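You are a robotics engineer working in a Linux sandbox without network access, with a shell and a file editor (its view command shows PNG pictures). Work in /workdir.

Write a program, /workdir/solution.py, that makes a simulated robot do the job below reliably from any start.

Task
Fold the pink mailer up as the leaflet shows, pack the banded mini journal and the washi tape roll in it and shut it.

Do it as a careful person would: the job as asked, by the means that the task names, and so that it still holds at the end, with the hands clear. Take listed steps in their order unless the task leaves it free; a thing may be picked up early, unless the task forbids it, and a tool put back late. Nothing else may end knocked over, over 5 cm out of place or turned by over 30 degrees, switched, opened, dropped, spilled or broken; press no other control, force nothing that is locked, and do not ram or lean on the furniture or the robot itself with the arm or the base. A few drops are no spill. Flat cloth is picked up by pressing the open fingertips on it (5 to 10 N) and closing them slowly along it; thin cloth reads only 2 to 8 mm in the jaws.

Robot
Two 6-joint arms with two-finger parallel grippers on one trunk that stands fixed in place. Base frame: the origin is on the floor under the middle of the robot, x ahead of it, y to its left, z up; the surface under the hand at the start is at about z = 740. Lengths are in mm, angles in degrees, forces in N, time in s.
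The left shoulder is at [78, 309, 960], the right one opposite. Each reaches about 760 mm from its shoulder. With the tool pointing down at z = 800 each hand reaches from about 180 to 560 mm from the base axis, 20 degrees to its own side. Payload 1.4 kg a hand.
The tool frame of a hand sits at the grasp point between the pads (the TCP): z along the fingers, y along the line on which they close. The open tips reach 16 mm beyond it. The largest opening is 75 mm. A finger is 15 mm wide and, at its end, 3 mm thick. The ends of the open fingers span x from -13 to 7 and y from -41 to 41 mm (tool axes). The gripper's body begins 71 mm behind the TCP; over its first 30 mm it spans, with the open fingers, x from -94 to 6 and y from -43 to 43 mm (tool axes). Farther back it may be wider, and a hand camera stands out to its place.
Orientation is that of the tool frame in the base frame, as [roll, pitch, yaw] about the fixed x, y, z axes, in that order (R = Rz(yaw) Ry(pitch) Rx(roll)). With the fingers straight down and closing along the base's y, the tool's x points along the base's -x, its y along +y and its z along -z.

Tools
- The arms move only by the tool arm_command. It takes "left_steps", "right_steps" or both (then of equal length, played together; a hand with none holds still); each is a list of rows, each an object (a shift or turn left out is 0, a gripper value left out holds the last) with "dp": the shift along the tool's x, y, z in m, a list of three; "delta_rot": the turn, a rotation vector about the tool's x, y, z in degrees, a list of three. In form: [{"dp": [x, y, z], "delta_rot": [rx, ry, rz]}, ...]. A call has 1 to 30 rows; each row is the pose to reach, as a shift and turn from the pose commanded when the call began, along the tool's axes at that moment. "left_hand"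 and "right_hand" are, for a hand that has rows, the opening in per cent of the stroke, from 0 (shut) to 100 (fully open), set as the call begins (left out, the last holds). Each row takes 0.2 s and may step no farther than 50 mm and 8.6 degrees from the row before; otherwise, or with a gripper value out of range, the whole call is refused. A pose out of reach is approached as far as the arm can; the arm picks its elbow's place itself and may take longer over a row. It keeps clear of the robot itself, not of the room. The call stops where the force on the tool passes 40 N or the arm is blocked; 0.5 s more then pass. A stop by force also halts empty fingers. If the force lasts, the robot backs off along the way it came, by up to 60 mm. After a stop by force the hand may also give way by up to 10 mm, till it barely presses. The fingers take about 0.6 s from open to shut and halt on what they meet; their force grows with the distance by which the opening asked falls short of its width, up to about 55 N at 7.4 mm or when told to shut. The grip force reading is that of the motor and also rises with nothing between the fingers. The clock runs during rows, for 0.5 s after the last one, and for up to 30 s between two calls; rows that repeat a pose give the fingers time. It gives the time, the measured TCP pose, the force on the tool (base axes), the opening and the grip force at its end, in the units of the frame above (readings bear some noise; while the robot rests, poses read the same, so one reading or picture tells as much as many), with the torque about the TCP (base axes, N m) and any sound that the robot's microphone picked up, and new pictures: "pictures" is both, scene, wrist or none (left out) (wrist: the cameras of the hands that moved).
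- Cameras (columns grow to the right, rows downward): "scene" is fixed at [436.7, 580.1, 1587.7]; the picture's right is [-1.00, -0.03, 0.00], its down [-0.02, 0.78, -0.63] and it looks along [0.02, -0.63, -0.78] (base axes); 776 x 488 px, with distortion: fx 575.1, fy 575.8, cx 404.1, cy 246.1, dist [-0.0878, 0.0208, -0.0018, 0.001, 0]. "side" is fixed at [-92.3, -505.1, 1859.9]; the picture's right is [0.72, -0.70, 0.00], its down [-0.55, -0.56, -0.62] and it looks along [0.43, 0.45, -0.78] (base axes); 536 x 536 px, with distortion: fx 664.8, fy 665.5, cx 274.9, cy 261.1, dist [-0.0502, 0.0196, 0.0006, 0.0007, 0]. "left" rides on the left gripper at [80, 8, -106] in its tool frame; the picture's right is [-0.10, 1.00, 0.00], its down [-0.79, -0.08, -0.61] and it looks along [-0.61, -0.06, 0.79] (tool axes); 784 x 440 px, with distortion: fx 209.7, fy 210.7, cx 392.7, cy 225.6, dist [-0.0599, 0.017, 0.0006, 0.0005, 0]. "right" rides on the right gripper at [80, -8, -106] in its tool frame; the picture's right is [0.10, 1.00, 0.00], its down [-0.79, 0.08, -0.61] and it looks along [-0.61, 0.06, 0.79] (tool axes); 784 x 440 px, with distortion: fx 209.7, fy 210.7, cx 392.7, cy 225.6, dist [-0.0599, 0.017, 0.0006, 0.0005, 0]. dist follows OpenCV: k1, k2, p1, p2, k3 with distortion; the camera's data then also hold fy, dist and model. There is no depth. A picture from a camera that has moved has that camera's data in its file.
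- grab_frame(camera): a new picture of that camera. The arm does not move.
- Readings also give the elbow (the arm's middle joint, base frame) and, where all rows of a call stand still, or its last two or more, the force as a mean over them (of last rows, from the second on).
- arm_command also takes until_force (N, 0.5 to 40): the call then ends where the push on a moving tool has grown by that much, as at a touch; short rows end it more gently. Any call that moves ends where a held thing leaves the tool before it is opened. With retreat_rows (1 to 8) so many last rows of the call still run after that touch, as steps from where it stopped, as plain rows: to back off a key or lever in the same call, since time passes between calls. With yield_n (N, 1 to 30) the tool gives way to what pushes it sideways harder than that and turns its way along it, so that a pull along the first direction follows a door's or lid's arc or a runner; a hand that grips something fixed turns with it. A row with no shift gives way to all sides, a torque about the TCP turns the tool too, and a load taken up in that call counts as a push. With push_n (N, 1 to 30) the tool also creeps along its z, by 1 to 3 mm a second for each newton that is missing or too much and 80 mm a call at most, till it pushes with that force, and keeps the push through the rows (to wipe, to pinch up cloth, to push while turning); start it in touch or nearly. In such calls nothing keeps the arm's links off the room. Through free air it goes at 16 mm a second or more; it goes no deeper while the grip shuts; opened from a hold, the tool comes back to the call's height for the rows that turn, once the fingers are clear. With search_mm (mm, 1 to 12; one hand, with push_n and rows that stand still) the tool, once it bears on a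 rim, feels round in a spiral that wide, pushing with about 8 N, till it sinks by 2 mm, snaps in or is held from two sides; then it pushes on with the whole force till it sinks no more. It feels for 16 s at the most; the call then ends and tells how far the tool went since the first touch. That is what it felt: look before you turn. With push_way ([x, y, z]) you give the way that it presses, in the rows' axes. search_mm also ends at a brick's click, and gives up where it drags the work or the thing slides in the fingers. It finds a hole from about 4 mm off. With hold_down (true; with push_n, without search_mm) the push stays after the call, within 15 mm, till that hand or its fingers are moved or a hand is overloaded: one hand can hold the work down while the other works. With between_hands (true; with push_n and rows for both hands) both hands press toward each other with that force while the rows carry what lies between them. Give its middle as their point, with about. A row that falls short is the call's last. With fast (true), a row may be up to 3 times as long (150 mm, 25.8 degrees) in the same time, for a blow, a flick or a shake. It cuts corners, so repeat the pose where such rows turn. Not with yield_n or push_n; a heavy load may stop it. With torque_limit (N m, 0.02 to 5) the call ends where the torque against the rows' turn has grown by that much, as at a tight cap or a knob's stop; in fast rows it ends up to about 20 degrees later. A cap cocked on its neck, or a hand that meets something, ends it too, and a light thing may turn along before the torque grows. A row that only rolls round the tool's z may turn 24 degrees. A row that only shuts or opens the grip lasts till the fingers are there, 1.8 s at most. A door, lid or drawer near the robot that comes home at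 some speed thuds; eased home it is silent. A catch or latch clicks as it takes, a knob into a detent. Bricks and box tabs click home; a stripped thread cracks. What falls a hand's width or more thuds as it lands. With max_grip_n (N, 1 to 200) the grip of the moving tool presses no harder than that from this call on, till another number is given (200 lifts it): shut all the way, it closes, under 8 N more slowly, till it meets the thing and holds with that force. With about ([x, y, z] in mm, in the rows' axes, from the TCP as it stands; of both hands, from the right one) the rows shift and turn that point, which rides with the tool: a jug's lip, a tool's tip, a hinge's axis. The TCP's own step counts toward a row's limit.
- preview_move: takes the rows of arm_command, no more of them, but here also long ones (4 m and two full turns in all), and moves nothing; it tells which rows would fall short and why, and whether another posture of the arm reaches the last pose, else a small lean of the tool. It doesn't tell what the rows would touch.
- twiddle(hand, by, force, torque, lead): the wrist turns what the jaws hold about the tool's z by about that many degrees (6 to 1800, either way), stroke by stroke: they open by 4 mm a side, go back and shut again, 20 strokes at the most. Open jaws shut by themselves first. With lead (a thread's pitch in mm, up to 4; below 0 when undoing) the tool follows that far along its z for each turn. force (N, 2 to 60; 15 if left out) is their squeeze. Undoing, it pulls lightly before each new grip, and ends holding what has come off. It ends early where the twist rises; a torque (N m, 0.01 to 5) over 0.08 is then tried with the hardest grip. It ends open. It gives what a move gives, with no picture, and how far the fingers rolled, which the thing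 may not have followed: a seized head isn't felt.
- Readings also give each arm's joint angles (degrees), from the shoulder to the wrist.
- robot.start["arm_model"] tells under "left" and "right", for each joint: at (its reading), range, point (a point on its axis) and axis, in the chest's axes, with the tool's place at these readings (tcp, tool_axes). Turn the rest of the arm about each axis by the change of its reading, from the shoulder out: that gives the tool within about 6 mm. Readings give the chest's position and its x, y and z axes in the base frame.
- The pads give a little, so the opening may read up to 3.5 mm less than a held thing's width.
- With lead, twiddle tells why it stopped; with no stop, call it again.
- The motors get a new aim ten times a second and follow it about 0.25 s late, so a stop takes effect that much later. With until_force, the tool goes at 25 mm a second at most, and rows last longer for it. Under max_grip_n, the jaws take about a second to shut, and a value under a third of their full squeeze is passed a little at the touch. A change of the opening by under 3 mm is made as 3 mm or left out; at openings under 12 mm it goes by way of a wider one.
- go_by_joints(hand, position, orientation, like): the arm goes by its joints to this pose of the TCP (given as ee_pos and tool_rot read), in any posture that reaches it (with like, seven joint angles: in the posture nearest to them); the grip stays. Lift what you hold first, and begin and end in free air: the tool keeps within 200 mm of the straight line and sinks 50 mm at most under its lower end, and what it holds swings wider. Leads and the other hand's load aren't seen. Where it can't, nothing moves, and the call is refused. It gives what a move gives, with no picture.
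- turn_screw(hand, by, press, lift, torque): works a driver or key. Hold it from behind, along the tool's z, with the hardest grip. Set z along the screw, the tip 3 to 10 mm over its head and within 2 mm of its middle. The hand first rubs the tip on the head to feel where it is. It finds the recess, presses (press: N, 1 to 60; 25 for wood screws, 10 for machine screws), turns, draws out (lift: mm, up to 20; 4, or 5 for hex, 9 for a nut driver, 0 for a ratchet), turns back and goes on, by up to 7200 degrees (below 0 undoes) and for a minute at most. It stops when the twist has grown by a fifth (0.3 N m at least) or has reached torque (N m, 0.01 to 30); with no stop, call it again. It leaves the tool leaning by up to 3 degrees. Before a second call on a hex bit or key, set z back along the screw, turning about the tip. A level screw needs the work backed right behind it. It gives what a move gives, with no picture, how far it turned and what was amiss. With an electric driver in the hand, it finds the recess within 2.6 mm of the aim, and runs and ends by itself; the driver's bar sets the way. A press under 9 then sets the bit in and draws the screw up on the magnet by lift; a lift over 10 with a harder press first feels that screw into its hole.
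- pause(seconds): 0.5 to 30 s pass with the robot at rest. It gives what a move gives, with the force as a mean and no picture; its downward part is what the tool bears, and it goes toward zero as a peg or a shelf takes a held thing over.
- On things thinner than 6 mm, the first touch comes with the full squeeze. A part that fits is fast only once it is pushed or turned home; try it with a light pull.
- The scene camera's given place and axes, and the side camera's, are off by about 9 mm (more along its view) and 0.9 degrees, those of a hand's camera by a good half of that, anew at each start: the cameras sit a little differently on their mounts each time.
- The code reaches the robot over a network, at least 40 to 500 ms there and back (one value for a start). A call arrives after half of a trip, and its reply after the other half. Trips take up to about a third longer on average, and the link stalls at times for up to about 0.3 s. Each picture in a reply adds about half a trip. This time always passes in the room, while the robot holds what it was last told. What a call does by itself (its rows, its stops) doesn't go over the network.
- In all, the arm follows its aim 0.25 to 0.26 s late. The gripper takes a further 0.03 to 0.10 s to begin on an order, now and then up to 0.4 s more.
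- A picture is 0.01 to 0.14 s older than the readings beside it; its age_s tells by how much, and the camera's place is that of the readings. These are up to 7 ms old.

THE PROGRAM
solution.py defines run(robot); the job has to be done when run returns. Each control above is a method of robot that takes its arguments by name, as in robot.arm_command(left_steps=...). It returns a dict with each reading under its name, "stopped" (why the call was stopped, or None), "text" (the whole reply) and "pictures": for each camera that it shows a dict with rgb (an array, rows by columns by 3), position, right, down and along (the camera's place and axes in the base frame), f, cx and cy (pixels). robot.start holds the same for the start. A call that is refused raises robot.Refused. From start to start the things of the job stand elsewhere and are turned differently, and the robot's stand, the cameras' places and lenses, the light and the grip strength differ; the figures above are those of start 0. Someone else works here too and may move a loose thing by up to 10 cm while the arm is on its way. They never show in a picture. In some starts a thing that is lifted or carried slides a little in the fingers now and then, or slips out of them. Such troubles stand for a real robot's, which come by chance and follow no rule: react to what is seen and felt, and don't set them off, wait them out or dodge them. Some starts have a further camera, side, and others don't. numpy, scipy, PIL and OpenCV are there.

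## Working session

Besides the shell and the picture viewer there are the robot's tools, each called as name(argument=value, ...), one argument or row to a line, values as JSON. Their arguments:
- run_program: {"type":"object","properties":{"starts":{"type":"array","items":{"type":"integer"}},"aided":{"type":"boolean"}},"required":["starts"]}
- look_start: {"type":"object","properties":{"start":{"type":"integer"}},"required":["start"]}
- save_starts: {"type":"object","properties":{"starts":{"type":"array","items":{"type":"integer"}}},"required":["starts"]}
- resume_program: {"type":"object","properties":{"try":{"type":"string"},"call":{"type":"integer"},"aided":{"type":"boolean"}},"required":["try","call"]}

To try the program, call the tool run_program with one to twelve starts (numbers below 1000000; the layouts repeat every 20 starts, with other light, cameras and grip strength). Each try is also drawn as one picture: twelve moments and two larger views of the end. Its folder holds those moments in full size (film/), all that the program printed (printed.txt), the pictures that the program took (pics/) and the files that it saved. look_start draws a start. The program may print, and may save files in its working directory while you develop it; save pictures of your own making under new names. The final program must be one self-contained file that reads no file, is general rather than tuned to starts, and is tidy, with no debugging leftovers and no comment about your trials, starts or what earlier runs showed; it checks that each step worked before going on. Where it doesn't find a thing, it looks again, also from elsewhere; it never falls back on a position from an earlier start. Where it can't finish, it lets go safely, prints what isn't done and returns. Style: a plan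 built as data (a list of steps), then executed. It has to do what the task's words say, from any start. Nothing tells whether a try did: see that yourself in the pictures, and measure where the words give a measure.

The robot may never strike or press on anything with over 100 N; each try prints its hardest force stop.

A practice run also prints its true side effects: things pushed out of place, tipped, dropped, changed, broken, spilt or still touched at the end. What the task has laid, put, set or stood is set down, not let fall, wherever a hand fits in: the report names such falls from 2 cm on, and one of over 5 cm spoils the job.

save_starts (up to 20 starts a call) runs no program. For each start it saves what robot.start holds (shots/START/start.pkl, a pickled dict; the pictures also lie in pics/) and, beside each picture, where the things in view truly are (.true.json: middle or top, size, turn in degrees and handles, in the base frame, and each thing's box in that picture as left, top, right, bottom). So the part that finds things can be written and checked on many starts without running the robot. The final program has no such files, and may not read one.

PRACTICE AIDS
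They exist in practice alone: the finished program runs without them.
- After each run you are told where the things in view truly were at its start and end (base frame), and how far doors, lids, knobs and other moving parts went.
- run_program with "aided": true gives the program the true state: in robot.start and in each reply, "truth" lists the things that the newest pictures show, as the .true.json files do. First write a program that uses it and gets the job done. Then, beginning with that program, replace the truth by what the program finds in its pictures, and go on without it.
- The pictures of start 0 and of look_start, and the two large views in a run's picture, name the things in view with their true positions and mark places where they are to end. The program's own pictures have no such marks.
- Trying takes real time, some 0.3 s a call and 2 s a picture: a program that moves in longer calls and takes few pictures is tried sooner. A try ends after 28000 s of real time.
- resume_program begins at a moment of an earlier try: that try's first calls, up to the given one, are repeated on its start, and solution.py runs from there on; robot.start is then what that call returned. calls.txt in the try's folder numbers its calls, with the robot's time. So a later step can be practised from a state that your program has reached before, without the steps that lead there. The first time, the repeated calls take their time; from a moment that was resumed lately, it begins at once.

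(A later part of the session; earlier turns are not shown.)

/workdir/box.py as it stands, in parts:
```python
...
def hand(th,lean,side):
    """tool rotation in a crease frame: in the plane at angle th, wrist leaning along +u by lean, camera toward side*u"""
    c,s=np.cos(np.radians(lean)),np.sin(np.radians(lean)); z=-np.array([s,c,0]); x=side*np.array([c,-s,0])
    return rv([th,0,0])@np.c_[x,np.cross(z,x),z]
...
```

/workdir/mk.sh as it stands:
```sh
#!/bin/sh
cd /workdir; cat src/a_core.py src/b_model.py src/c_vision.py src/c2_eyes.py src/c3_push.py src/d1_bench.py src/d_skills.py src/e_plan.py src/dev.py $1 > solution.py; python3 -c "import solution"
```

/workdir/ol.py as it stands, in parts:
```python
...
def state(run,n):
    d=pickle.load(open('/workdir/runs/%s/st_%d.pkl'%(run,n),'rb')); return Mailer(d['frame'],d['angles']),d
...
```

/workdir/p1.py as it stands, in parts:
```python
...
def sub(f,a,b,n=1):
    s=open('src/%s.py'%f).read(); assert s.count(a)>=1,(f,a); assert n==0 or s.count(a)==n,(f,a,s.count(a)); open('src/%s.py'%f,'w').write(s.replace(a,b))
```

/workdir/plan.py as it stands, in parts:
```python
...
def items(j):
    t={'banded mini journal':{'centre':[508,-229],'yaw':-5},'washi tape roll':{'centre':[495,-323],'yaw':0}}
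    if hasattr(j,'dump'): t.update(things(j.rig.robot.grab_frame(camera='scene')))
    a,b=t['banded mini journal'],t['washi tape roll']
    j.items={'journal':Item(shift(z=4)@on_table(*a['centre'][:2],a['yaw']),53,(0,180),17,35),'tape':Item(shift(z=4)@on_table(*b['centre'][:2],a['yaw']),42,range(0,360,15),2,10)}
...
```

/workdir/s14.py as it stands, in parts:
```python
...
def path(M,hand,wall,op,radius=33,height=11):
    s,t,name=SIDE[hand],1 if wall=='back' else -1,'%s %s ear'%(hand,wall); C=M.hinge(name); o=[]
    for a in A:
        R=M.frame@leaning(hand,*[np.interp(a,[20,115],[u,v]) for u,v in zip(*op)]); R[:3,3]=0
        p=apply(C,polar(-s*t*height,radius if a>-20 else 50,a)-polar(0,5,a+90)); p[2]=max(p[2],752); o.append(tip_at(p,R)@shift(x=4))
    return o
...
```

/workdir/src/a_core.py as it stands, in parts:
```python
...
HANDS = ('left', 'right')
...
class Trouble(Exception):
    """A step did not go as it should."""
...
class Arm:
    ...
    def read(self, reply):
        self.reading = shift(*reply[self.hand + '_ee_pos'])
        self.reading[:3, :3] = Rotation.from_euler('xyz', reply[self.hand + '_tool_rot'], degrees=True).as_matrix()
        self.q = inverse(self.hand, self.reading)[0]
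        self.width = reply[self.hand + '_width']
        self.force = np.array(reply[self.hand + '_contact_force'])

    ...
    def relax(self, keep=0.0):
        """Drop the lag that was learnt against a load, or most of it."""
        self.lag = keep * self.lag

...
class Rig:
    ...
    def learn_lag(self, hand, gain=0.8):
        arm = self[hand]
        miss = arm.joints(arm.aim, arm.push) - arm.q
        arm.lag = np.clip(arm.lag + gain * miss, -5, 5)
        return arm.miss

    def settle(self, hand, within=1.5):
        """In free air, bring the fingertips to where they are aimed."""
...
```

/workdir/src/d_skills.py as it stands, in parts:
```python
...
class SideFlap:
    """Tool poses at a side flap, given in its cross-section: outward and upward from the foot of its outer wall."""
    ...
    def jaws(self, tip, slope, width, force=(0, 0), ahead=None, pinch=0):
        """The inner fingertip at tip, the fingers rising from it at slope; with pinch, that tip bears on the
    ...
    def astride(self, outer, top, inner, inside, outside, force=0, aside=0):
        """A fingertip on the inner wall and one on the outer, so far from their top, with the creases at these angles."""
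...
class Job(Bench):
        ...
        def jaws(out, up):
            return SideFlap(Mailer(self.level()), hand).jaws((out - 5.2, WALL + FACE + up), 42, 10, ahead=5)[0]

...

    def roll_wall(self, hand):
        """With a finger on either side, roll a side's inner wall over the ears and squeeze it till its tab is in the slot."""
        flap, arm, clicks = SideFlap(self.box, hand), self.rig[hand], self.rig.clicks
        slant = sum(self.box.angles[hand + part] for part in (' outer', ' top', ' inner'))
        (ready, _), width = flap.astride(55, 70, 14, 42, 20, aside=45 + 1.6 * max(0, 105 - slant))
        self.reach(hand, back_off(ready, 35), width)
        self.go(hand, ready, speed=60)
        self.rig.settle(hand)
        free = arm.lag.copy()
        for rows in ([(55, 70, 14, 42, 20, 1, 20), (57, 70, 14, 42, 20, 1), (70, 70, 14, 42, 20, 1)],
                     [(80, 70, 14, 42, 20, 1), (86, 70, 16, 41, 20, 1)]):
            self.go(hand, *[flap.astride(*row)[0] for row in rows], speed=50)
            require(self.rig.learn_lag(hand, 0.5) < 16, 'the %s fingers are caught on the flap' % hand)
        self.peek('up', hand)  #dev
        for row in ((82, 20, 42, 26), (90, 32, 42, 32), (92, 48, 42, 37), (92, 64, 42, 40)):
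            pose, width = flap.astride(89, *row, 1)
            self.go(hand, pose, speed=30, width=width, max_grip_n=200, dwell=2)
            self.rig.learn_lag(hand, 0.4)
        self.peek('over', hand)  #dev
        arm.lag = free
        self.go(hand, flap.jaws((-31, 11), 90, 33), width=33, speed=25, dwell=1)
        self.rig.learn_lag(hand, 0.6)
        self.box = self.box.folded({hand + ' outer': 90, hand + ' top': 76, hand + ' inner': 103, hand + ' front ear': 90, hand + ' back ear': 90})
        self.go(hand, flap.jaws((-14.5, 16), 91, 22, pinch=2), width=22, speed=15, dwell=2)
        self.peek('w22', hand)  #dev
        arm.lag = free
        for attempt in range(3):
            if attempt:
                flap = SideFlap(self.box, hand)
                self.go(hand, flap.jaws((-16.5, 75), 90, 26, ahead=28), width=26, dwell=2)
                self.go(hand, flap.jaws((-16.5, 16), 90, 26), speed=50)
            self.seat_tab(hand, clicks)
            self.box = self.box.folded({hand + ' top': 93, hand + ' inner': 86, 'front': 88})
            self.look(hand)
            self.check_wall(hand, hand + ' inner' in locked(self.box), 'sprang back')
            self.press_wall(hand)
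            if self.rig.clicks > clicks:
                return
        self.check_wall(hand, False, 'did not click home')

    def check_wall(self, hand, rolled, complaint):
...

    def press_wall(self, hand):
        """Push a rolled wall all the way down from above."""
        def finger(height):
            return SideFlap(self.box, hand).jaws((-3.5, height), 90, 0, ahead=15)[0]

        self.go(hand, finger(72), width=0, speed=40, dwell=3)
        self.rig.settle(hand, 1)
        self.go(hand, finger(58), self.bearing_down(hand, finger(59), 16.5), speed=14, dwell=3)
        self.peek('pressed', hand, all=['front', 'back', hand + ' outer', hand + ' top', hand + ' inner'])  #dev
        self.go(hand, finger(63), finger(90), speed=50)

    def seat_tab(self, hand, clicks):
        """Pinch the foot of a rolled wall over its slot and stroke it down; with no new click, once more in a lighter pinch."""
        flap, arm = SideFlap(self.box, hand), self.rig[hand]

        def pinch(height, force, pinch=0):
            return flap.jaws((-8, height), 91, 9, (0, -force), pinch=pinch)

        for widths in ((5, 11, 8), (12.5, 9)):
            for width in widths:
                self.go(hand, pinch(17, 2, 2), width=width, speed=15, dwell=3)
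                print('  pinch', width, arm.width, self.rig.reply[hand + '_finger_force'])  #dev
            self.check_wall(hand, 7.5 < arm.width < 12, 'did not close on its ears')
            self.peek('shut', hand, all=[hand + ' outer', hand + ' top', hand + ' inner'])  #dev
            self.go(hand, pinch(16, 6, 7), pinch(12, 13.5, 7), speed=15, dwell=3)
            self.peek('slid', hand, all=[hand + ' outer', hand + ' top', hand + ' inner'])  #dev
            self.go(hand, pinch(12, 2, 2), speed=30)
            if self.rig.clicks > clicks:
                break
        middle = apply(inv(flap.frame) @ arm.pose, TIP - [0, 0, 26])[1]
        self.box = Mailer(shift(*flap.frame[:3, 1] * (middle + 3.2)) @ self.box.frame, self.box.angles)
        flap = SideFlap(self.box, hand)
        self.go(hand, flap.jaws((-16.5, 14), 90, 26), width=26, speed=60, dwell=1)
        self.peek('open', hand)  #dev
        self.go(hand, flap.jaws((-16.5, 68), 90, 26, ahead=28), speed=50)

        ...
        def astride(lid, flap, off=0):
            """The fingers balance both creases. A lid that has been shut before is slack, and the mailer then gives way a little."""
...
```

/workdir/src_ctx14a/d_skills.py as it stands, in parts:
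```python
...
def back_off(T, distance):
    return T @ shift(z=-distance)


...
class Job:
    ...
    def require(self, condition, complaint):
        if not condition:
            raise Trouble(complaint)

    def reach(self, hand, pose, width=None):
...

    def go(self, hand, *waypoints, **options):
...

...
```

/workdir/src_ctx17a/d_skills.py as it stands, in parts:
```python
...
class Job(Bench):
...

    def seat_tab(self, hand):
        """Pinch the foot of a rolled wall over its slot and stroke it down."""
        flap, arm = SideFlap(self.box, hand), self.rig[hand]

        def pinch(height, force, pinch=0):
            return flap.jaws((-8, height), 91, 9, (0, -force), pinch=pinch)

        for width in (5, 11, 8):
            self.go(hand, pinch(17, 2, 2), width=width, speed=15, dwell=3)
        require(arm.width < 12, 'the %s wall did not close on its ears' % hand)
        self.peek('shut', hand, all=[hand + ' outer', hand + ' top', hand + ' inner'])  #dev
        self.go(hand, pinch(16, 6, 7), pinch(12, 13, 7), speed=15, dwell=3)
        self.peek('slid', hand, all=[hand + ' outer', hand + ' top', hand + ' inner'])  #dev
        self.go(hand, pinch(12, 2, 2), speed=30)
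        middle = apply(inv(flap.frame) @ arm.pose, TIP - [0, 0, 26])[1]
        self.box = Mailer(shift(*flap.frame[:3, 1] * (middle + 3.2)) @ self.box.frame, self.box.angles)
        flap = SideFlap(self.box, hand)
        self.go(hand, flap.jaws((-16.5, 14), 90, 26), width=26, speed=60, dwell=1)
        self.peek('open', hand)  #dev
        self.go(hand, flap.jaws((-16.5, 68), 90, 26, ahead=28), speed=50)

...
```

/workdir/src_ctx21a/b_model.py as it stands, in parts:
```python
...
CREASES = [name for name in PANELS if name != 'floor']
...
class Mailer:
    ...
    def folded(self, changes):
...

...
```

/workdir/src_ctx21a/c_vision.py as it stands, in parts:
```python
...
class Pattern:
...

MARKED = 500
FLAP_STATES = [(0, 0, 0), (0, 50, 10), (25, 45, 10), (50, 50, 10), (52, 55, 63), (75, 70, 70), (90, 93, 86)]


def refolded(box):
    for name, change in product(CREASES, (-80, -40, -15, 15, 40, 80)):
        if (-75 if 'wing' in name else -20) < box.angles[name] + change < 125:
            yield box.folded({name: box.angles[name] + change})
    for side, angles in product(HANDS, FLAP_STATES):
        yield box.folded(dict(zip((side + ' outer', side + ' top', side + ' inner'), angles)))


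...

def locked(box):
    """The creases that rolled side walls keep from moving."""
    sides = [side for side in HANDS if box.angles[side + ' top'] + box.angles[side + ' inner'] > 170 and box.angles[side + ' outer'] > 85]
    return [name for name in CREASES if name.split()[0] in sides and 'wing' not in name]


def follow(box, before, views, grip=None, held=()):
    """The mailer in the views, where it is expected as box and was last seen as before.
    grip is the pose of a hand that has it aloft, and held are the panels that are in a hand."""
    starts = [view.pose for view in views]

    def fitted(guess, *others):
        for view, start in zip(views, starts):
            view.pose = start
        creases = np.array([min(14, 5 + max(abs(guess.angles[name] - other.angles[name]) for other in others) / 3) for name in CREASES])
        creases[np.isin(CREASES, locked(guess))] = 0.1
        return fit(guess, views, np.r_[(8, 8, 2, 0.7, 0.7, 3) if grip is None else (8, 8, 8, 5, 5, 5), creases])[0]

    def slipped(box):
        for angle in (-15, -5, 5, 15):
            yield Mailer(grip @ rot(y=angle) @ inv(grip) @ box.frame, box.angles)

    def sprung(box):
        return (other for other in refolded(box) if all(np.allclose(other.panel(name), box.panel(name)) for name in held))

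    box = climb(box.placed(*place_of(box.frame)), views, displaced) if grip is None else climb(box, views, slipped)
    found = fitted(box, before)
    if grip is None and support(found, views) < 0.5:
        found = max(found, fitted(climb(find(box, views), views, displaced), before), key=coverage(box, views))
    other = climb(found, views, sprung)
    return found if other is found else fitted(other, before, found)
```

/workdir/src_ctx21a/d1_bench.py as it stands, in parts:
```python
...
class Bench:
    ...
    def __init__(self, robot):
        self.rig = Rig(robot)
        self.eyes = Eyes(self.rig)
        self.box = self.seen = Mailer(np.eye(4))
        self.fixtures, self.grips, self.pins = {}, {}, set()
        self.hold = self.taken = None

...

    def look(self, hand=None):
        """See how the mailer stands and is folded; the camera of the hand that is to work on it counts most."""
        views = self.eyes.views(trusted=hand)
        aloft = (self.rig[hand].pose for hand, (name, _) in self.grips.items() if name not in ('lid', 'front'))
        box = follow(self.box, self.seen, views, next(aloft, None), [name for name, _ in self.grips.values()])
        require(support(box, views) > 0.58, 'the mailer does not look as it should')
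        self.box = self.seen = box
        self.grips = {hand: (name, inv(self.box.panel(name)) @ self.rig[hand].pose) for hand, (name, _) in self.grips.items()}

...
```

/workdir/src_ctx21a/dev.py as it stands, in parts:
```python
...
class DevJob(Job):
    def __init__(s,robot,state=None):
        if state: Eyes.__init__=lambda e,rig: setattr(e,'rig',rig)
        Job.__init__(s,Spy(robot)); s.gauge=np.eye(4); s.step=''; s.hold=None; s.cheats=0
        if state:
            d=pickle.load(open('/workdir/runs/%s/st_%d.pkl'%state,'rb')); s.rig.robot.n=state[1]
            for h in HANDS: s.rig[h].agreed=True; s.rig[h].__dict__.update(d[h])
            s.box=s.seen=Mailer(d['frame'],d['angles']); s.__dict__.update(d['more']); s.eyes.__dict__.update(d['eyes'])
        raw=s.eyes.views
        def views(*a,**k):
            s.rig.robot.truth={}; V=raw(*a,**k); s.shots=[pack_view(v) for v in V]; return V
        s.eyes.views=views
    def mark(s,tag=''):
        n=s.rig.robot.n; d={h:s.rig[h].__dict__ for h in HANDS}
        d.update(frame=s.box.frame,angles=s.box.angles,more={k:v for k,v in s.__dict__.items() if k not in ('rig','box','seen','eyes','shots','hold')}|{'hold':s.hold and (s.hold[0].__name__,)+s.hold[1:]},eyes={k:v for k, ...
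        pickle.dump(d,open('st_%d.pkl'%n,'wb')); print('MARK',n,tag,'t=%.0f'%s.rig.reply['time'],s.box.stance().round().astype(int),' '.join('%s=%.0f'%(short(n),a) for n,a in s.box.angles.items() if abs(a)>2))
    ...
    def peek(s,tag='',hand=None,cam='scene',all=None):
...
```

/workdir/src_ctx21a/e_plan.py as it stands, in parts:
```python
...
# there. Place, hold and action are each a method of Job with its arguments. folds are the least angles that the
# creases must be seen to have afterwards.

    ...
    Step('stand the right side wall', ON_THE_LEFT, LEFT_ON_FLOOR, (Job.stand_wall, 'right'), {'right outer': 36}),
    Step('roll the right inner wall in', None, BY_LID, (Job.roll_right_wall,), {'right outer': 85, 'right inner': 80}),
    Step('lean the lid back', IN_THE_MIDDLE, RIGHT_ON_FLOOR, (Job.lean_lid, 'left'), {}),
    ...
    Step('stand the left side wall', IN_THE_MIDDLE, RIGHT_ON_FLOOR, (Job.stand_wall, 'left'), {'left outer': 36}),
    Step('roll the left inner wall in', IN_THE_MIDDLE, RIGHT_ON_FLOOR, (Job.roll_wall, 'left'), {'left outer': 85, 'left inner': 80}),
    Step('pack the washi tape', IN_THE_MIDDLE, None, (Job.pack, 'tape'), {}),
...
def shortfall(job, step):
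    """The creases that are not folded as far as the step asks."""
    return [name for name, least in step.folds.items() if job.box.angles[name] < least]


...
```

```bash
cd /workdir; cat > /tmp/ed2.py <<'EOF'
import sys; sys.path.insert(0,'/workdir')
from p1 import sub
s=open('src/d_skills.py').read()
a=s.index('    def roll_wall(self, hand):'); b=s.index('    def press_wall(self, hand):')
new='''    def roll_wall(self, hand):
        """Roll a side's inner wall over the ears and squeeze it till its tab clicks into the slot."""
        self.clicks_before.setdefault(hand, self.rig.clicks)
        for attempt in range(3):
            if hand + ' inner' in locked(self.box):
                self.reach(hand, SideFlap(self.box, hand).jaws((-16.5, 75), 90, 26, ahead=28)[0], 26)
                self.rig.settle(hand)
                self.go(hand, SideFlap(self.box, hand).jaws((-16.5, 16), 90, 26), speed=50)
            else:
                self.roll_over(hand)
            self.seat_tab(hand)
            self.box = self.box.folded({**rolled(hand), 'front': 88})
            self.look(hand)
            self.check_wall(hand, hand + ' inner' in locked(self.box), 'sprang back')
            self.press_wall(hand)
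            if hand in self.fast_sides():
                return
        raise Trouble('the %s wall did not click home' % hand)

    def roll_over(self, hand):
        """With a finger on either side of the half raised flap, bring the outer wall upright and the inner one down inside it."""
        flap, arm = SideFlap(self.box, hand), self.rig[hand]
        slant = sum(self.box.angles[hand + part] for part in (' outer', ' top', ' inner'))
        (ready, _), width = flap.astride(55, 70, 14, 42, 20, aside=45 + 1.6 * max(0, 105 - slant))
        self.reach(hand, back_off(ready, 35), width)
        self.go(hand, ready, speed=60)
        self.rig.settle(hand)
        for rows in ([(55, 70, 14, 42, 20, 1, 20), (57, 70, 14, 42, 20, 1), (70, 70, 14, 42, 20, 1)],
                     [(80, 70, 14, 42, 20, 1), (86, 70, 16, 41, 20, 1)]):
            self.go(hand, *[flap.astride(*row)[0] for row in rows], speed=50)
            require(self.rig.learn_lag(hand, 0.5) < 16, 'the %s fingers are caught on the flap' % hand)
        self.peek('up', hand)  #dev
        for row in ((82, 20, 42, 26), (90, 32, 42, 32), (92, 48, 42, 37), (92, 64, 42, 40)):
            pose, width = flap.astride(89, *row, 1)
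            self.go(hand, pose, speed=30, width=width, max_grip_n=200, dwell=2)
            self.rig.learn_lag(hand, 0.4)
        self.peek('over', hand)  #dev
        arm.relax()
        self.go(hand, flap.jaws((-31, 11), 90, 33), width=33, speed=25, dwell=1)
        self.rig.learn_lag(hand, 0.6)
        self.box = self.box.folded({**rolled(hand), hand + ' top': 76, hand + ' inner': 103})
        self.go(hand, flap.jaws((-14.5, 16), 91, 22, pinch=2), width=22, speed=15, dwell=2)
        self.peek('w22', hand)  #dev
        arm.relax()

    def check_wall(self, hand, rolled_in, complaint):
        """A side wall that is not rolled in is expected to spring half open."""
        if not rolled_in and hand not in self.fast_sides():
            self.box = self.box.folded({hand + ' outer': 55, hand + ' top': 55, hand + ' inner': 55})
            raise Trouble('the %s wall %s' % (hand, complaint))

'''
open('src/d_skills.py','w').write(s[:a]+new+s[b:])
sub('d_skills','def seat_tab(self, hand, clicks):','def seat_tab(self, hand):')
sub('d_skills','with no new click, once more','with no click, once more')
sub('d_skills','''            if self.rig.clicks > clicks:
                break''','''            if hand in self.fast_sides():
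                break''')
sub('c_vision','''def refolded(box):
    for name, change in product(CREASES, (-80, -40, -15, 15, 40, 80)):
        if (-75 if 'wing' in name else -20) < box.angles[name] + change < 125:
''','''def refolded(box):
    for name, change in product(CREASES, (-80, -40, -15, 15, 40, 80)):
        if (-75 if 'wing' in name else -20) < box.angles[name] + change < MOST_FOLDED.get(name.split()[-1], 95):
''')
sub('c_vision','''MARKED = 500
''','''MARKED = 500
MOST_FOLDED = {'ear': 110, 'wing': 110, 'inner': 110, 'top': 100, 'flap': 100}
''')
sub('c_vision','''def locked(box):''','''def rolled(side):
    """The creases of a side whose inner wall is rolled in."""
    return {side + ' outer': 90, side + ' top': 93, side + ' inner': 86, side + ' front ear': 90, side + ' back ear': 90}


def locked(box):''')
sub('c_vision','held are the panels that are in a hand."""','held are the panels that cannot have sprung."""')
sub('d1_bench','''        self.fixtures, self.grips, self.pins = {}, {}, set()''','''        self.fixtures, self.grips, self.pins, self.clicks_before = {}, {}, set(), {}''')
sub('d1_bench','''    def look(self, hand=None):''','''    def fast_sides(self):
        """The sides whose tabs have been heard to click since their rolling began."""
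        return [side for side, clicks in self.clicks_before.items() if self.rig.clicks > clicks]

    def look(self, hand=None):''')
sub('d1_bench','''        box = follow(self.box, self.seen, views, next(aloft, None), [name for name, _ in self.grips.values()])''','''        fast = {name: angle for side in self.fast_sides() for name, angle in rolled(side).items()}
        box = follow(self.box.folded(fast), self.seen, views, next(aloft, None), [*fast, *[name for name, _ in self.grips.values()]])''')
sub('e_plan','''# creases must be seen to have afterwards.''','''# creases must be seen to have afterwards; a tab counts as 1 once it has clicked.''')
sub('e_plan',"{'right outer': 85, 'right inner': 80}","{'right tab': 1}")
sub('e_plan',"{'left outer': 85, 'left inner': 80}","{'left tab': 1}")
sub('e_plan','''    return [name for name, least in step.folds.items() if job.box.angles[name] < least]''','''    state = {**job.box.angles, **{side + ' tab': side in job.fast_sides() for side in HANDS}}
    return [name for name, least in step.folds.items() if state[name] < least]''')
sub('dev',"s.__dict__.update(d['more']);","s.__dict__.update(d['more']); s.rig.clicks=d.get('clicks',0);")
sub('dev',"        d.update(frame=s.box.frame,","        d.update(clicks=s.rig.clicks,frame=s.box.frame,")
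EOF
python3 /tmp/ed2.py; ./go.sh - 0 survey end "" "CHEAT=False"; python3 -c "import solution"; cat mk.sh; sed -n 1,150p src/c_vision.py | grep -n "def \|^[A-Z]"
```

```text
#!/bin/sh
cd /workdir; cat src/a_core.py src/b_model.py src/c_vision.py src/c2_eyes.py src/c3_push.py src/d1_bench.py src/d_skills.py src/e_plan.py src/dev.py $1 > solution.py; python3 -c "import solution"
5:NAMES = list(PANELS)
6:FACE = 1.5
7:GRID = np.array([100, 60])
8:PINK, BRIGHT, BLUE = range(3)
9:TONES = np.float32([[0.6, -1, 0.4], [1 / 3, 1 / 3, 1 / 3], [-1, 0, 1]]).T
12:def panel_masks():
19:def rim_samples(step=5.0):
39:def lineage():
47:MASKS, CARRIED = panel_masks(), lineage()
48:RIM_PANEL, RIM_POINT, RIM_OUT, RIM_FOLD = rim_samples()
49:SPLITS = np.cumsum([len(CORNERS[name]) for name in NAMES])[:-1]
52:def unit(v):
56:def given_pose(picture):
66:    def __init__(self, picture, pose, doubt, balls, white=None):
75:    def table_tones(self):
81:    def project(self, points):
89:    def sample(self, pixels):
92:    def shows(self, points):
100:    def cast(self, frames, points):
110:    def edges(self, box):
141:    def match(self, pixels, normals, outline, reach):
```

run_program(
  starts=[61,63,64,65,66,67,68,70,71,82,73,74],
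  aided=true,
)

```text
start 61: the program ran to its end; ended at 1175 s after 791 calls; force stops 0; side effects: none; picture: runs/140_start61/film.png
truly, at the start (base frame, mm): pink mailer middle [373.0, 236.0, 741.0], turned -127.0 degrees; banded mini journal middle [391.0, -110.0, 752.0], turned 63.0 degrees; pink mailer inside top [377.0, 234.0, 743.0], turned -127.0 degrees; washi tape roll middle [473.0, -158.0, 752.0], turned -121.0 degrees; pink mailer front wall middle [309.0, 285.0, 741.0], turned to 0.0 degrees (shut 90.0, open 0.0); pink mailer right front ear middle [246.0, 198.0, 741.0], turned to -0.0 degrees (shut 90.0, open 0.0); pink mailer right outer wall middle [303.0, 142.0, 741.0], turned to -0.0 degrees (shut 90.0, open 0.0); pink mailer left front ear middle [375.0, 370.0, 741.0], turned to -0.0 degrees (shut 90.0, open 0.0); pink mailer right wall top middle [283.0, 117.0, 741.0], turned to -0.0 degrees (shut 90.0, open 0.0); pink mailer back wall middle [438.0, 188.0, 741.0], turned to -0.0 degrees (shut 90.0, open 0.0); pink mailer left outer wall middle [444.0, 330.0, 741.0], turned to -0.0 degrees (shut 90.0, open 0.0); pink mailer right back ear middle [372.0, 103.0, 741.0], turned to 0.0 degrees (shut 90.0, open 0.0); pink mailer right inner wall middle [264.0, 91.0, 741.0], turned to 0.0 degrees (shut 90.0, open 0.0); pink mailer left wall top middle [463.0, 356.0, 741.0], turned to -0.0 degrees (shut 90.0, open 0.0); pink mailer left back ear middle [501.0, 275.0, 741.0], turned to 0.0 degrees (shut 90.0, open 0.0); pink mailer left inner wall middle [482.0, 381.0, 741.0], turned to -0.0 degrees (shut 90.0, open 0.0)
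truly, at the end (base frame, mm): pink mailer middle [405.0, 93.0, 741.0], turned -89.0 degrees; pink mailer lid middle [405.0, 93.0, 797.0], turned to 91.5 degrees (shut 90.0, open 0.0); pink mailer right wall top middle [407.0, 8.0, 800.0], turned to 80.7 degrees (shut 90.0, open 0.0); pink mailer front wall middle [353.0, 92.0, 770.0], turned to 89.3 degrees (shut 90.0, open 0.0); pink mailer tuck flap middle [356.0, 92.0, 769.0], turned to 88.1 degrees (shut 90.0, open 0.0); pink mailer right lid wing middle [407.0, 17.0, 776.0], turned to 92.3 degrees (shut 90.0, open 0.0); pink mailer right front ear middle [377.0, 8.0, 769.0], turned to 89.4 degrees (shut 90.0, open 0.0); pink mailer right inner wall middle [406.0, 12.0, 772.0], turned to 98.5 degrees (shut 90.0, open 0.0); pink mailer right outer wall middle [407.0, 5.0, 771.0], turned to 89.6 degrees (shut 90.0, open 0.0); pink mailer back wall middle [456.0, 94.0, 771.0], turned to 91.2 degrees (shut 90.0, open 0.0); pink mailer left wall top middle [403.0, 179.0, 799.0], turned to 94.7 degrees (shut 90.0, open 0.0); pink mailer left lid wing middle [405.0, 171.0, 776.0], turned to 89.1 degrees (shut 90.0, open 0.0); pink mailer left inner wall middle [404.0, 175.0, 771.0], turned to 84.6 degrees (shut 90.0, open 0.0); pink mailer left outer wall middle [403.0, 182.0, 771.0], turned to 89.5 degrees (shut 90.0, open 0.0); order board middle [425.0, -130.0, 742.0], turned 59.0 degrees; mailer leaflet middle [764.0, 236.0, 873.0], turned -80.0 degrees
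truly, parts that move: pink mailer front wall turns from 90 (shut) to 0 (open) degrees: 0 at the start, -0.5 to 142.8 on the way, 89.3 at the end; pink mailer right front ear turns from 90 (shut) to 0 (open) degrees: -0 at the start, -16.1 to 133.6 on the way, 89.4 at the end; pink mailer right outer wall turns from 90 (shut) to 0 (open) degrees: -0 at the start, -0.2 to 90.4 on the way, 89.6 at the end; pink mailer left front ear turns from 90 (shut) to 0 (open) degrees: -0 at the start, -18.5 to 142.5 on the way, 89.4 at the end; pink mailer right wall top turns from 90 (shut) to 0 (open) degrees: -0 at the start, -0 to 93.2 on the way, 80.7 at the end; pink mailer back wall turns from 90 (shut) to 0 (open) degrees: -0 at the start, -0.8 to 91.3 on the way, 91.2 at the end; pink mailer left outer wall turns from 90 (shut) to 0 (open) degrees: -0 at the start, -5.3 to 90.4 on the way, 89.5 at the end; pink mailer right back ear turns from 90 (shut) to 0 (open) degrees: 0 at the start, -19 to 142.9 on the way, 89.4 at the end
done ['roll'] 0 cheats 2 clicks 1112s

start 63: the program ran to its end; ended at 1314 s after 717 calls; force stops 0; side effects: none; picture: runs/140_start63/film.png
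truly, at the start (base frame, mm): pink mailer middle [379.0, -17.0, 741.0], turned -102.0 degrees; banded mini journal middle [346.0, -327.0, 752.0], turned 100.0 degrees; pink mailer inside top [383.0, -18.0, 743.0], turned -102.0 degrees; washi tape roll middle [440.0, -317.0, 752.0], turned -84.0 degrees; pink mailer front wall middle [301.0, -1.0, 741.0], turned to 0.0 degrees (shut 90.0, open 0.0); order board middle [386.0, -323.0, 742.0], turned 96.0 degrees; pink mailer left front ear middle [324.0, 104.0, 741.0], turned to -0.0 degrees (shut 90.0, open 0.0); pink mailer right inner wall middle [342.0, -195.0, 741.0], turned to -0.0 degrees (shut 90.0, open 0.0); pink mailer right front ear middle [280.0, -106.0, 741.0], turned to -0.0 degrees (shut 90.0, open 0.0); pink mailer right wall top middle [348.0, -164.0, 741.0], turned to -0.0 degrees (shut 90.0, open 0.0); pink mailer left outer wall middle [403.0, 98.0, 741.0], turned to -0.0 degrees (shut 90.0, open 0.0); pink mailer right outer wall middle [355.0, -132.0, 741.0], turned to -0.0 degrees (shut 90.0, open 0.0); pink mailer right back ear middle [435.0, -138.0, 741.0], turned to 0.0 degrees (shut 90.0, open 0.0); pink mailer left wall top middle [410.0, 130.0, 741.0], turned to -0.0 degrees (shut 90.0, open 0.0); pink mailer back wall middle [458.0, -34.0, 741.0], turned to -0.0 degrees (shut 90.0, open 0.0); pink mailer right lid wing middle [515.0, -146.0, 741.0], turned to 0.0 degrees (shut 90.0, open 0.0)
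truly, at the end (base frame, mm): pink mailer middle [387.0, 90.0, 741.0], turned -90.0 degrees; pink mailer lid middle [387.0, 90.0, 797.0], turned to 91.3 degrees (shut 90.0, open 0.0); pink mailer right wall top middle [387.0, 5.0, 799.0], turned to 92.9 degrees (shut 90.0, open 0.0); pink mailer front wall middle [335.0, 90.0, 770.0], turned to 89.3 degrees (shut 90.0, open 0.0); pink mailer tuck flap middle [338.0, 90.0, 770.0], turned to 88.3 degrees (shut 90.0, open 0.0); pink mailer right lid wing middle [388.0, 14.0, 776.0], turned to 91.9 degrees (shut 90.0, open 0.0); pink mailer right front ear middle [358.0, 5.0, 769.0], turned to 89.4 degrees (shut 90.0, open 0.0); pink mailer right inner wall middle [387.0, 9.0, 771.0], turned to 86.4 degrees (shut 90.0, open 0.0); pink mailer right outer wall middle [387.0, 2.0, 771.0], turned to 89.5 degrees (shut 90.0, open 0.0); pink mailer back wall middle [438.0, 91.0, 771.0], turned to 91.2 degrees (shut 90.0, open 0.0); pink mailer left wall top middle [387.0, 176.0, 799.0], turned to 94.1 degrees (shut 90.0, open 0.0); pink mailer left lid wing middle [388.0, 168.0, 776.0], turned to 89.1 degrees (shut 90.0, open 0.0); pink mailer left inner wall middle [387.0, 172.0, 771.0], turned to 85.2 degrees (shut 90.0, open 0.0); pink mailer left outer wall middle [387.0, 179.0, 771.0], turned to 89.5 degrees (shut 90.0, open 0.0); order board middle [386.0, -323.0, 742.0], turned 96.0 degrees; mailer leaflet middle [786.0, 46.0, 873.0], turned -96.0 degrees
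truly, parts that move: pink mailer front wall turns from 90 (shut) to 0 (open) degrees: 0 at the start, 0 to 143.1 on the way, 89.3 at the end; pink mailer left front ear turns from 90 (shut) to 0 (open) degrees: -0 at the start, -19.2 to 144 on the way, 89.4 at the end; pink mailer right inner wall turns from 90 (shut) to 0 (open) degrees: -0 at the start, -0 to 112.4 on the way, 86.4 at the end; pink mailer right front ear turns from 90 (shut) to 0 (open) degrees: -0 at the start, -16.8 to 138.5 on the way, 89.4 at the end; pink mailer right wall top turns from 90 (shut) to 0 (open) degrees: -0 at the start, -0 to 94.9 on the way, 92.9 at the end; pink mailer left outer wall turns from 90 (shut) to 0 (open) degrees: -0 at the start, -0.8 to 90.5 on the way, 89.5 at the end; pink mailer right outer wall turns from 90 (shut) to 0 (open) degrees: -0 at the start, -0 to 90.4 on the way, 89.5 at the end; pink mailer right back ear turns from 90 (shut) to 0 (open) degrees: 0 at the start, -18.4 to 144.9 on the way, 89.4 at the end
done [] 0 cheats 2 clicks 1139s

start 64: the program ran to its end; ended at 1101 s after 734 calls; force stops 0; side effects: none; picture: runs/140_start64/film.png
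truly, at the start (base frame, mm): pink mailer middle [291.0, 91.0, 741.0], turned -105.0 degrees; banded mini journal middle [354.0, -211.0, 752.0], turned 8.0 degrees; pink mailer inside top [295.0, 90.0, 743.0], turned -105.0 degrees; washi tape roll middle [361.0, -305.0, 752.0], turned -176.0 degrees; order board middle [357.0, -251.0, 742.0], turned 4.0 degrees; pink mailer back wall middle [369.0, 71.0, 741.0], turned to -0.0 degrees (shut 90.0, open 0.0); pink mailer front wall middle [214.0, 112.0, 741.0], turned to 0.0 degrees (shut 90.0, open 0.0); pink mailer left back ear middle [395.0, 175.0, 741.0], turned to 0.0 degrees (shut 90.0, open 0.0); pink mailer left outer wall middle [321.0, 205.0, 741.0], turned to -0.0 degrees (shut 90.0, open 0.0); pink mailer right back ear middle [340.0, -33.0, 741.0], turned to 0.0 degrees (shut 90.0, open 0.0); pink mailer right outer wall middle [261.0, -22.0, 741.0], turned to -0.0 degrees (shut 90.0, open 0.0); pink mailer lid middle [445.0, 51.0, 741.0], turned to -0.0 degrees (shut 90.0, open 0.0); pink mailer left wall top middle [329.0, 236.0, 741.0], turned to -0.0 degrees (shut 90.0, open 0.0); pink mailer left front ear middle [242.0, 215.0, 741.0], turned to -0.0 degrees (shut 90.0, open 0.0); pink mailer right wall top middle [253.0, -53.0, 741.0], turned to -0.0 degrees (shut 90.0, open 0.0); pink mailer right front ear middle [187.0, 8.0, 741.0], turned to -0.0 degrees (shut 90.0, open 0.0)
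truly, at the end (base frame, mm): pink mailer middle [403.0, 96.0, 741.0], turned -91.0 degrees; pink mailer lid middle [403.0, 96.0, 797.0], turned to 91.5 degrees (shut 90.0, open 0.0); pink mailer right wall top middle [401.0, 10.0, 799.0], turned to 93.3 degrees (shut 90.0, open 0.0); pink mailer front wall middle [351.0, 96.0, 770.0], turned to 89.3 degrees (shut 90.0, open 0.0); pink mailer tuck flap middle [354.0, 96.0, 769.0], turned to 88.1 degrees (shut 90.0, open 0.0); pink mailer right lid wing middle [403.0, 20.0, 776.0], turned to 94.3 degrees (shut 90.0, open 0.0); pink mailer right front ear middle [372.0, 11.0, 769.0], turned to 89.4 degrees (shut 90.0, open 0.0); pink mailer right inner wall middle [401.0, 14.0, 771.0], turned to 86.0 degrees (shut 90.0, open 0.0); pink mailer right outer wall middle [401.0, 7.0, 771.0], turned to 89.5 degrees (shut 90.0, open 0.0); pink mailer left wall top middle [404.0, 181.0, 799.0], turned to 94.3 degrees (shut 90.0, open 0.0); pink mailer back wall middle [454.0, 95.0, 771.0], turned to 91.2 degrees (shut 90.0, open 0.0); pink mailer left lid wing middle [405.0, 173.0, 776.0], turned to 89.3 degrees (shut 90.0, open 0.0); pink mailer left inner wall middle [404.0, 177.0, 771.0], turned to 85.0 degrees (shut 90.0, open 0.0); pink mailer left outer wall middle [404.0, 184.0, 771.0], turned to 89.5 degrees (shut 90.0, open 0.0); order board middle [357.0, -251.0, 742.0], turned 4.0 degrees; mailer leaflet middle [717.0, 126.0, 873.0], turned -92.0 degrees
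truly, parts that move: pink mailer back wall turns from 90 (shut) to 0 (open) degrees: -0 at the start, -1.5 to 91.3 on the way, 91.2 at the end; pink mailer front wall turns from 90 (shut) to 0 (open) degrees: 0 at the start, 0 to 143.2 on the way, 89.3 at the end; pink mailer left back ear turns from 90 (shut) to 0 (open) degrees: 0 at the start, -20 to 146 on the way, 89.7 at the end; pink mailer left outer wall turns from 90 (shut) to 0 (open) degrees: -0 at the start, -4.6 to 90.4 on the way, 89.5 at the end; pink mailer right back ear turns from 90 (shut) to 0 (open) degrees: 0 at the start, -17.9 to 144.3 on the way, 89.4 at the end; pink mailer right outer wall turns from 90 (shut) to 0 (open) degrees: -0 at the start, -0 to 90.4 on the way, 89.5 at the end; pink mailer lid turns from 90 (shut) to 0 (open) degrees: -0 at the start, -11.5 to 91.5 on the way, 91.5 at the end; pink mailer left wall top turns from 90 (shut) to 0 (open) degrees: -0 at the start, -0.1 to 99.1 on the way, 94.3 at the end
done [] 0 cheats 2 clicks 1044s

start 65: the program ran to its end; ended at 1323 s after 744 calls; force stops 0; side effects: none; picture: runs/140_start65/film.png
truly, at the start (base frame, mm): pink mailer middle [305.0, 217.0, 741.0], turned -126.0 degrees; banded mini journal middle [369.0, -140.0, 752.0], turned -81.0 degrees; pink mailer inside top [308.0, 215.0, 743.0], turned -126.0 degrees; washi tape roll middle [275.0, -148.0, 752.0], turned 95.0 degrees; pink mailer left outer wall middle [374.0, 312.0, 741.0], turned to -0.0 degrees (shut 90.0, open 0.0); pink mailer left front ear middle [304.0, 351.0, 741.0], turned to -0.0 degrees (shut 90.0, open 0.0); pink mailer left wall top middle [393.0, 339.0, 741.0], turned to -0.0 degrees (shut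 90.0, open 0.0); pink mailer front wall middle [240.0, 264.0, 741.0], turned to 0.0 degrees (shut 90.0, open 0.0); pink mailer left inner wall middle [411.0, 364.0, 741.0], turned to -0.0 degrees (shut 90.0, open 0.0); pink mailer left back ear middle [432.0, 258.0, 741.0], turned to 0.0 degrees (shut 90.0, open 0.0); pink mailer back wall middle [371.0, 170.0, 741.0], turned to -0.0 degrees (shut 90.0, open 0.0); pink mailer left lid wing middle [492.0, 203.0, 741.0], turned to 0.0 degrees (shut 90.0, open 0.0); pink mailer right front ear middle [178.0, 176.0, 741.0], turned to -0.0 degrees (shut 90.0, open 0.0); pink mailer lid middle [434.0, 124.0, 741.0], turned to -0.0 degrees (shut 90.0, open 0.0); pink mailer right outer wall middle [236.0, 122.0, 741.0], turned to -0.0 degrees (shut 90.0, open 0.0); order board middle [329.0, -143.0, 742.0], turned -85.0 degrees
truly, at the end (base frame, mm): pink mailer lid middle [402.0, 94.0, 797.0], turned to 91.5 degrees (shut 90.0, open 0.0); pink mailer right wall top middle [401.0, 8.0, 799.0], turned to 92.8 degrees (shut 90.0, open 0.0); pink mailer front wall middle [350.0, 94.0, 770.0], turned to 89.3 degrees (shut 90.0, open 0.0); pink mailer tuck flap middle [353.0, 94.0, 769.0], turned to 88.1 degrees (shut 90.0, open 0.0); pink mailer right lid wing middle [402.0, 17.0, 776.0], turned to 90.6 degrees (shut 90.0, open 0.0); pink mailer right front ear middle [371.0, 9.0, 769.0], turned to 89.4 degrees (shut 90.0, open 0.0); pink mailer right inner wall middle [401.0, 12.0, 771.0], turned to 86.5 degrees (shut 90.0, open 0.0); pink mailer right outer wall middle [401.0, 5.0, 771.0], turned to 89.5 degrees (shut 90.0, open 0.0); pink mailer back wall middle [452.0, 93.0, 771.0], turned to 91.2 degrees (shut 90.0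, open 0.0); pink mailer left wall top middle [403.0, 179.0, 800.0], turned to 87.3 degrees (shut 90.0, open 0.0); pink mailer left lid wing middle [404.0, 171.0, 776.0], turned to 89.0 degrees (shut 90.0, open 0.0); pink mailer left inner wall middle [402.0, 175.0, 772.0], turned to 92.0 degrees (shut 90.0, open 0.0); pink mailer left outer wall middle [403.0, 182.0, 771.0], turned to 89.5 degrees (shut 90.0, open 0.0); order board middle [329.0, -143.0, 742.0], turned -85.0 degrees; mailer leaflet middle [681.0, 200.0, 873.0], turned -94.0 degrees
truly, parts that move: pink mailer left outer wall turns from 90 (shut) to 0 (open) degrees: -0 at the start, -4.2 to 90.4 on the way, 89.5 at the end; pink mailer left front ear turns from 90 (shut) to 0 (open) degrees: -0 at the start, -18.2 to 144.7 on the way, 89.4 at the end; pink mailer left wall top turns from 90 (shut) to 0 (open) degrees: -0 at the start, -0 to 98.7 on the way, 87.3 at the end; pink mailer front wall turns from 90 (shut) to 0 (open) degrees: 0 at the start, 0 to 142.7 on the way, 89.3 at the end; pink mailer left inner wall turns from 90 (shut) to 0 (open) degrees: -0 at the start, -0 to 111.2 on the way, 92 at the end; pink mailer left back ear turns from 90 (shut) to 0 (open) degrees: 0 at the start, -19.3 to 141.4 on the way, 89.4 at the end; pink mailer back wall turns from 90 (shut) to 0 (open) degrees: -0 at the start, -0.7 to 91.3 on the way, 91.2 at the end; pink mailer left lid wing turns from 90 (shut) to 0 (open) degrees: 0 at the start, -0.7 to 148.2 on the way, 89 at the end
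done [] 0 cheats 2 clicks 1175s

start 66: the program ran to its end; ended at 1196 s after 730 calls; force stops 0; side effects: none; picture: runs/140_start66/film.png
truly, at the start (base frame, mm): pink mailer middle [235.0, 214.0, 741.0], turned -99.0 degrees; banded mini journal middle [289.0, -144.0, 752.0], turned 150.0 degrees; pink mailer inside top [239.0, 214.0, 743.0], turned -99.0 degrees; washi tape roll middle [342.0, -66.0, 752.0], turned -34.0 degrees; order board middle [311.0, -111.0, 742.0], turned 146.0 degrees; pink mailer right inner wall middle [208.0, 35.0, 741.0], turned to -0.0 degrees (shut 90.0, open 0.0); pink mailer right wall top middle [213.0, 66.0, 741.0], turned to -0.0 degrees (shut 90.0, open 0.0); pink mailer left back ear middle [329.0, 309.0, 741.0], turned to 0.0 degrees (shut 90.0, open 0.0); pink mailer right back ear middle [297.0, 96.0, 741.0], turned to 0.0 degrees (shut 90.0, open 0.0); pink mailer right outer wall middle [218.0, 98.0, 741.0], turned to -0.0 degrees (shut 90.0, open 0.0); pink mailer left outer wall middle [253.0, 331.0, 741.0], turned to -0.0 degrees (shut 90.0, open 0.0); pink mailer left lid wing middle [408.0, 287.0, 741.0], turned to 0.0 degrees (shut 90.0, open 0.0); pink mailer left wall top middle [258.0, 363.0, 741.0], turned to -0.0 degrees (shut 90.0, open 0.0); pink mailer back wall middle [315.0, 202.0, 741.0], turned to -0.0 degrees (shut 90.0, open 0.0); pink mailer left inner wall middle [262.0, 394.0, 741.0], turned to -0.0 degrees (shut 90.0, open 0.0); pink mailer right lid wing middle [378.0, 93.0, 741.0], turned to 0.0 degrees (shut 90.0, open 0.0)
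truly, at the end (base frame, mm): pink mailer middle [401.0, 92.0, 741.0], turned -90.0 degrees; pink mailer lid middle [401.0, 92.0, 797.0], turned to 91.5 degrees (shut 90.0, open 0.0); pink mailer right wall top middle [401.0, 7.0, 800.0], turned to 86.4 degrees (shut 90.0, open 0.0); pink mailer front wall middle [349.0, 92.0, 770.0], turned to 89.3 degrees (shut 90.0, open 0.0); pink mailer tuck flap middle [352.0, 92.0, 769.0], turned to 88.1 degrees (shut 90.0, open 0.0); pink mailer right lid wing middle [402.0, 14.0, 776.0], turned to 89.3 degrees (shut 90.0, open 0.0); pink mailer right front ear middle [372.0, 7.0, 769.0], turned to 89.4 degrees (shut 90.0, open 0.0); pink mailer right inner wall middle [401.0, 10.0, 772.0], turned to 92.9 degrees (shut 90.0, open 0.0); pink mailer right outer wall middle [401.0, 3.0, 771.0], turned to 89.5 degrees (shut 90.0, open 0.0); pink mailer back wall middle [452.0, 92.0, 771.0], turned to 91.2 degrees (shut 90.0, open 0.0); pink mailer left wall top middle [401.0, 177.0, 799.0], turned to 94.8 degrees (shut 90.0, open 0.0); pink mailer left lid wing middle [402.0, 169.0, 776.0], turned to 88.9 degrees (shut 90.0, open 0.0); pink mailer left inner wall middle [401.0, 173.0, 771.0], turned to 84.5 degrees (shut 90.0, open 0.0); pink mailer left outer wall middle [401.0, 180.0, 771.0], turned to 89.5 degrees (shut 90.0, open 0.0); order board middle [311.0, -111.0, 742.0], turned 146.0 degrees; mailer leaflet middle [706.0, 89.0, 873.0], turned -100.0 degrees
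truly, parts that move: pink mailer right inner wall turns from 90 (shut) to 0 (open) degrees: -0 at the start, -0 to 111.1 on the way, 92.9 at the end; pink mailer right wall top turns from 90 (shut) to 0 (open) degrees: -0 at the start, -0 to 93.3 on the way, 86.4 at the end; pink mailer left back ear turns from 90 (shut) to 0 (open) degrees: 0 at the start, -20.5 to 145.8 on the way, 89.5 at the end; pink mailer right back ear turns from 90 (shut) to 0 (open) degrees: 0 at the start, -18.9 to 143.6 on the way, 89.4 at the end; pink mailer right outer wall turns from 90 (shut) to 0 (open) degrees: -0 at the start, -0.1 to 90.4 on the way, 89.5 at the end; pink mailer left outer wall turns from 90 (shut) to 0 (open) degrees: -0 at the start, -3.2 to 90.4 on the way, 89.5 at the end; pink mailer left lid wing turns from 90 (shut) to 0 (open) degrees: 0 at the start, -0.5 to 148.5 on the way, 88.9 at the end; pink mailer left wall top turns from 90 (shut) to 0 (open) degrees: -0 at the start, -0 to 98.9 on the way, 94.8 at the end
done [] 0 cheats 2 clicks 1102s

start 67: the program ran to its end; ended at 1119 s after 766 calls; force stops 0; side effects: none; picture: runs/140_start67/film.png
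truly, at the start (base frame, mm): pink mailer middle [325.0, 184.0, 741.0], turned -60.0 degrees; banded mini journal middle [488.0, -197.0, 752.0], turned 176.0 degrees; pink mailer inside top [328.0, 186.0, 743.0], turned -60.0 degrees; washi tape roll middle [501.0, -103.0, 752.0], turned -8.0 degrees; pink mailer front wall middle [255.0, 144.0, 741.0], turned to 0.0 degrees (shut 90.0, open 0.0); pink mailer left front ear middle [203.0, 238.0, 741.0], turned to -0.0 degrees (shut 90.0, open 0.0); pink mailer left outer wall middle [267.0, 286.0, 741.0], turned to -0.0 degrees (shut 90.0, open 0.0); pink mailer back wall middle [395.0, 224.0, 741.0], turned to -0.0 degrees (shut 90.0, open 0.0); pink mailer right front ear middle [309.0, 51.0, 741.0], turned to -0.0 degrees (shut 90.0, open 0.0); pink mailer left wall top middle [251.0, 314.0, 741.0], turned to -0.0 degrees (shut 90.0, open 0.0); pink mailer right outer wall middle [383.0, 82.0, 741.0], turned to -0.0 degrees (shut 90.0, open 0.0); pink mailer left back ear middle [341.0, 316.0, 741.0], turned to 0.0 degrees (shut 90.0, open 0.0); pink mailer left inner wall middle [236.0, 342.0, 741.0], turned to -0.0 degrees (shut 90.0, open 0.0); pink mailer right back ear middle [447.0, 129.0, 741.0], turned to 0.0 degrees (shut 90.0, open 0.0); pink mailer right wall top middle [399.0, 54.0, 741.0], turned to -0.0 degrees (shut 90.0, open 0.0); pink mailer lid middle [464.0, 263.0, 741.0], turned to -0.0 degrees (shut 90.0, open 0.0)
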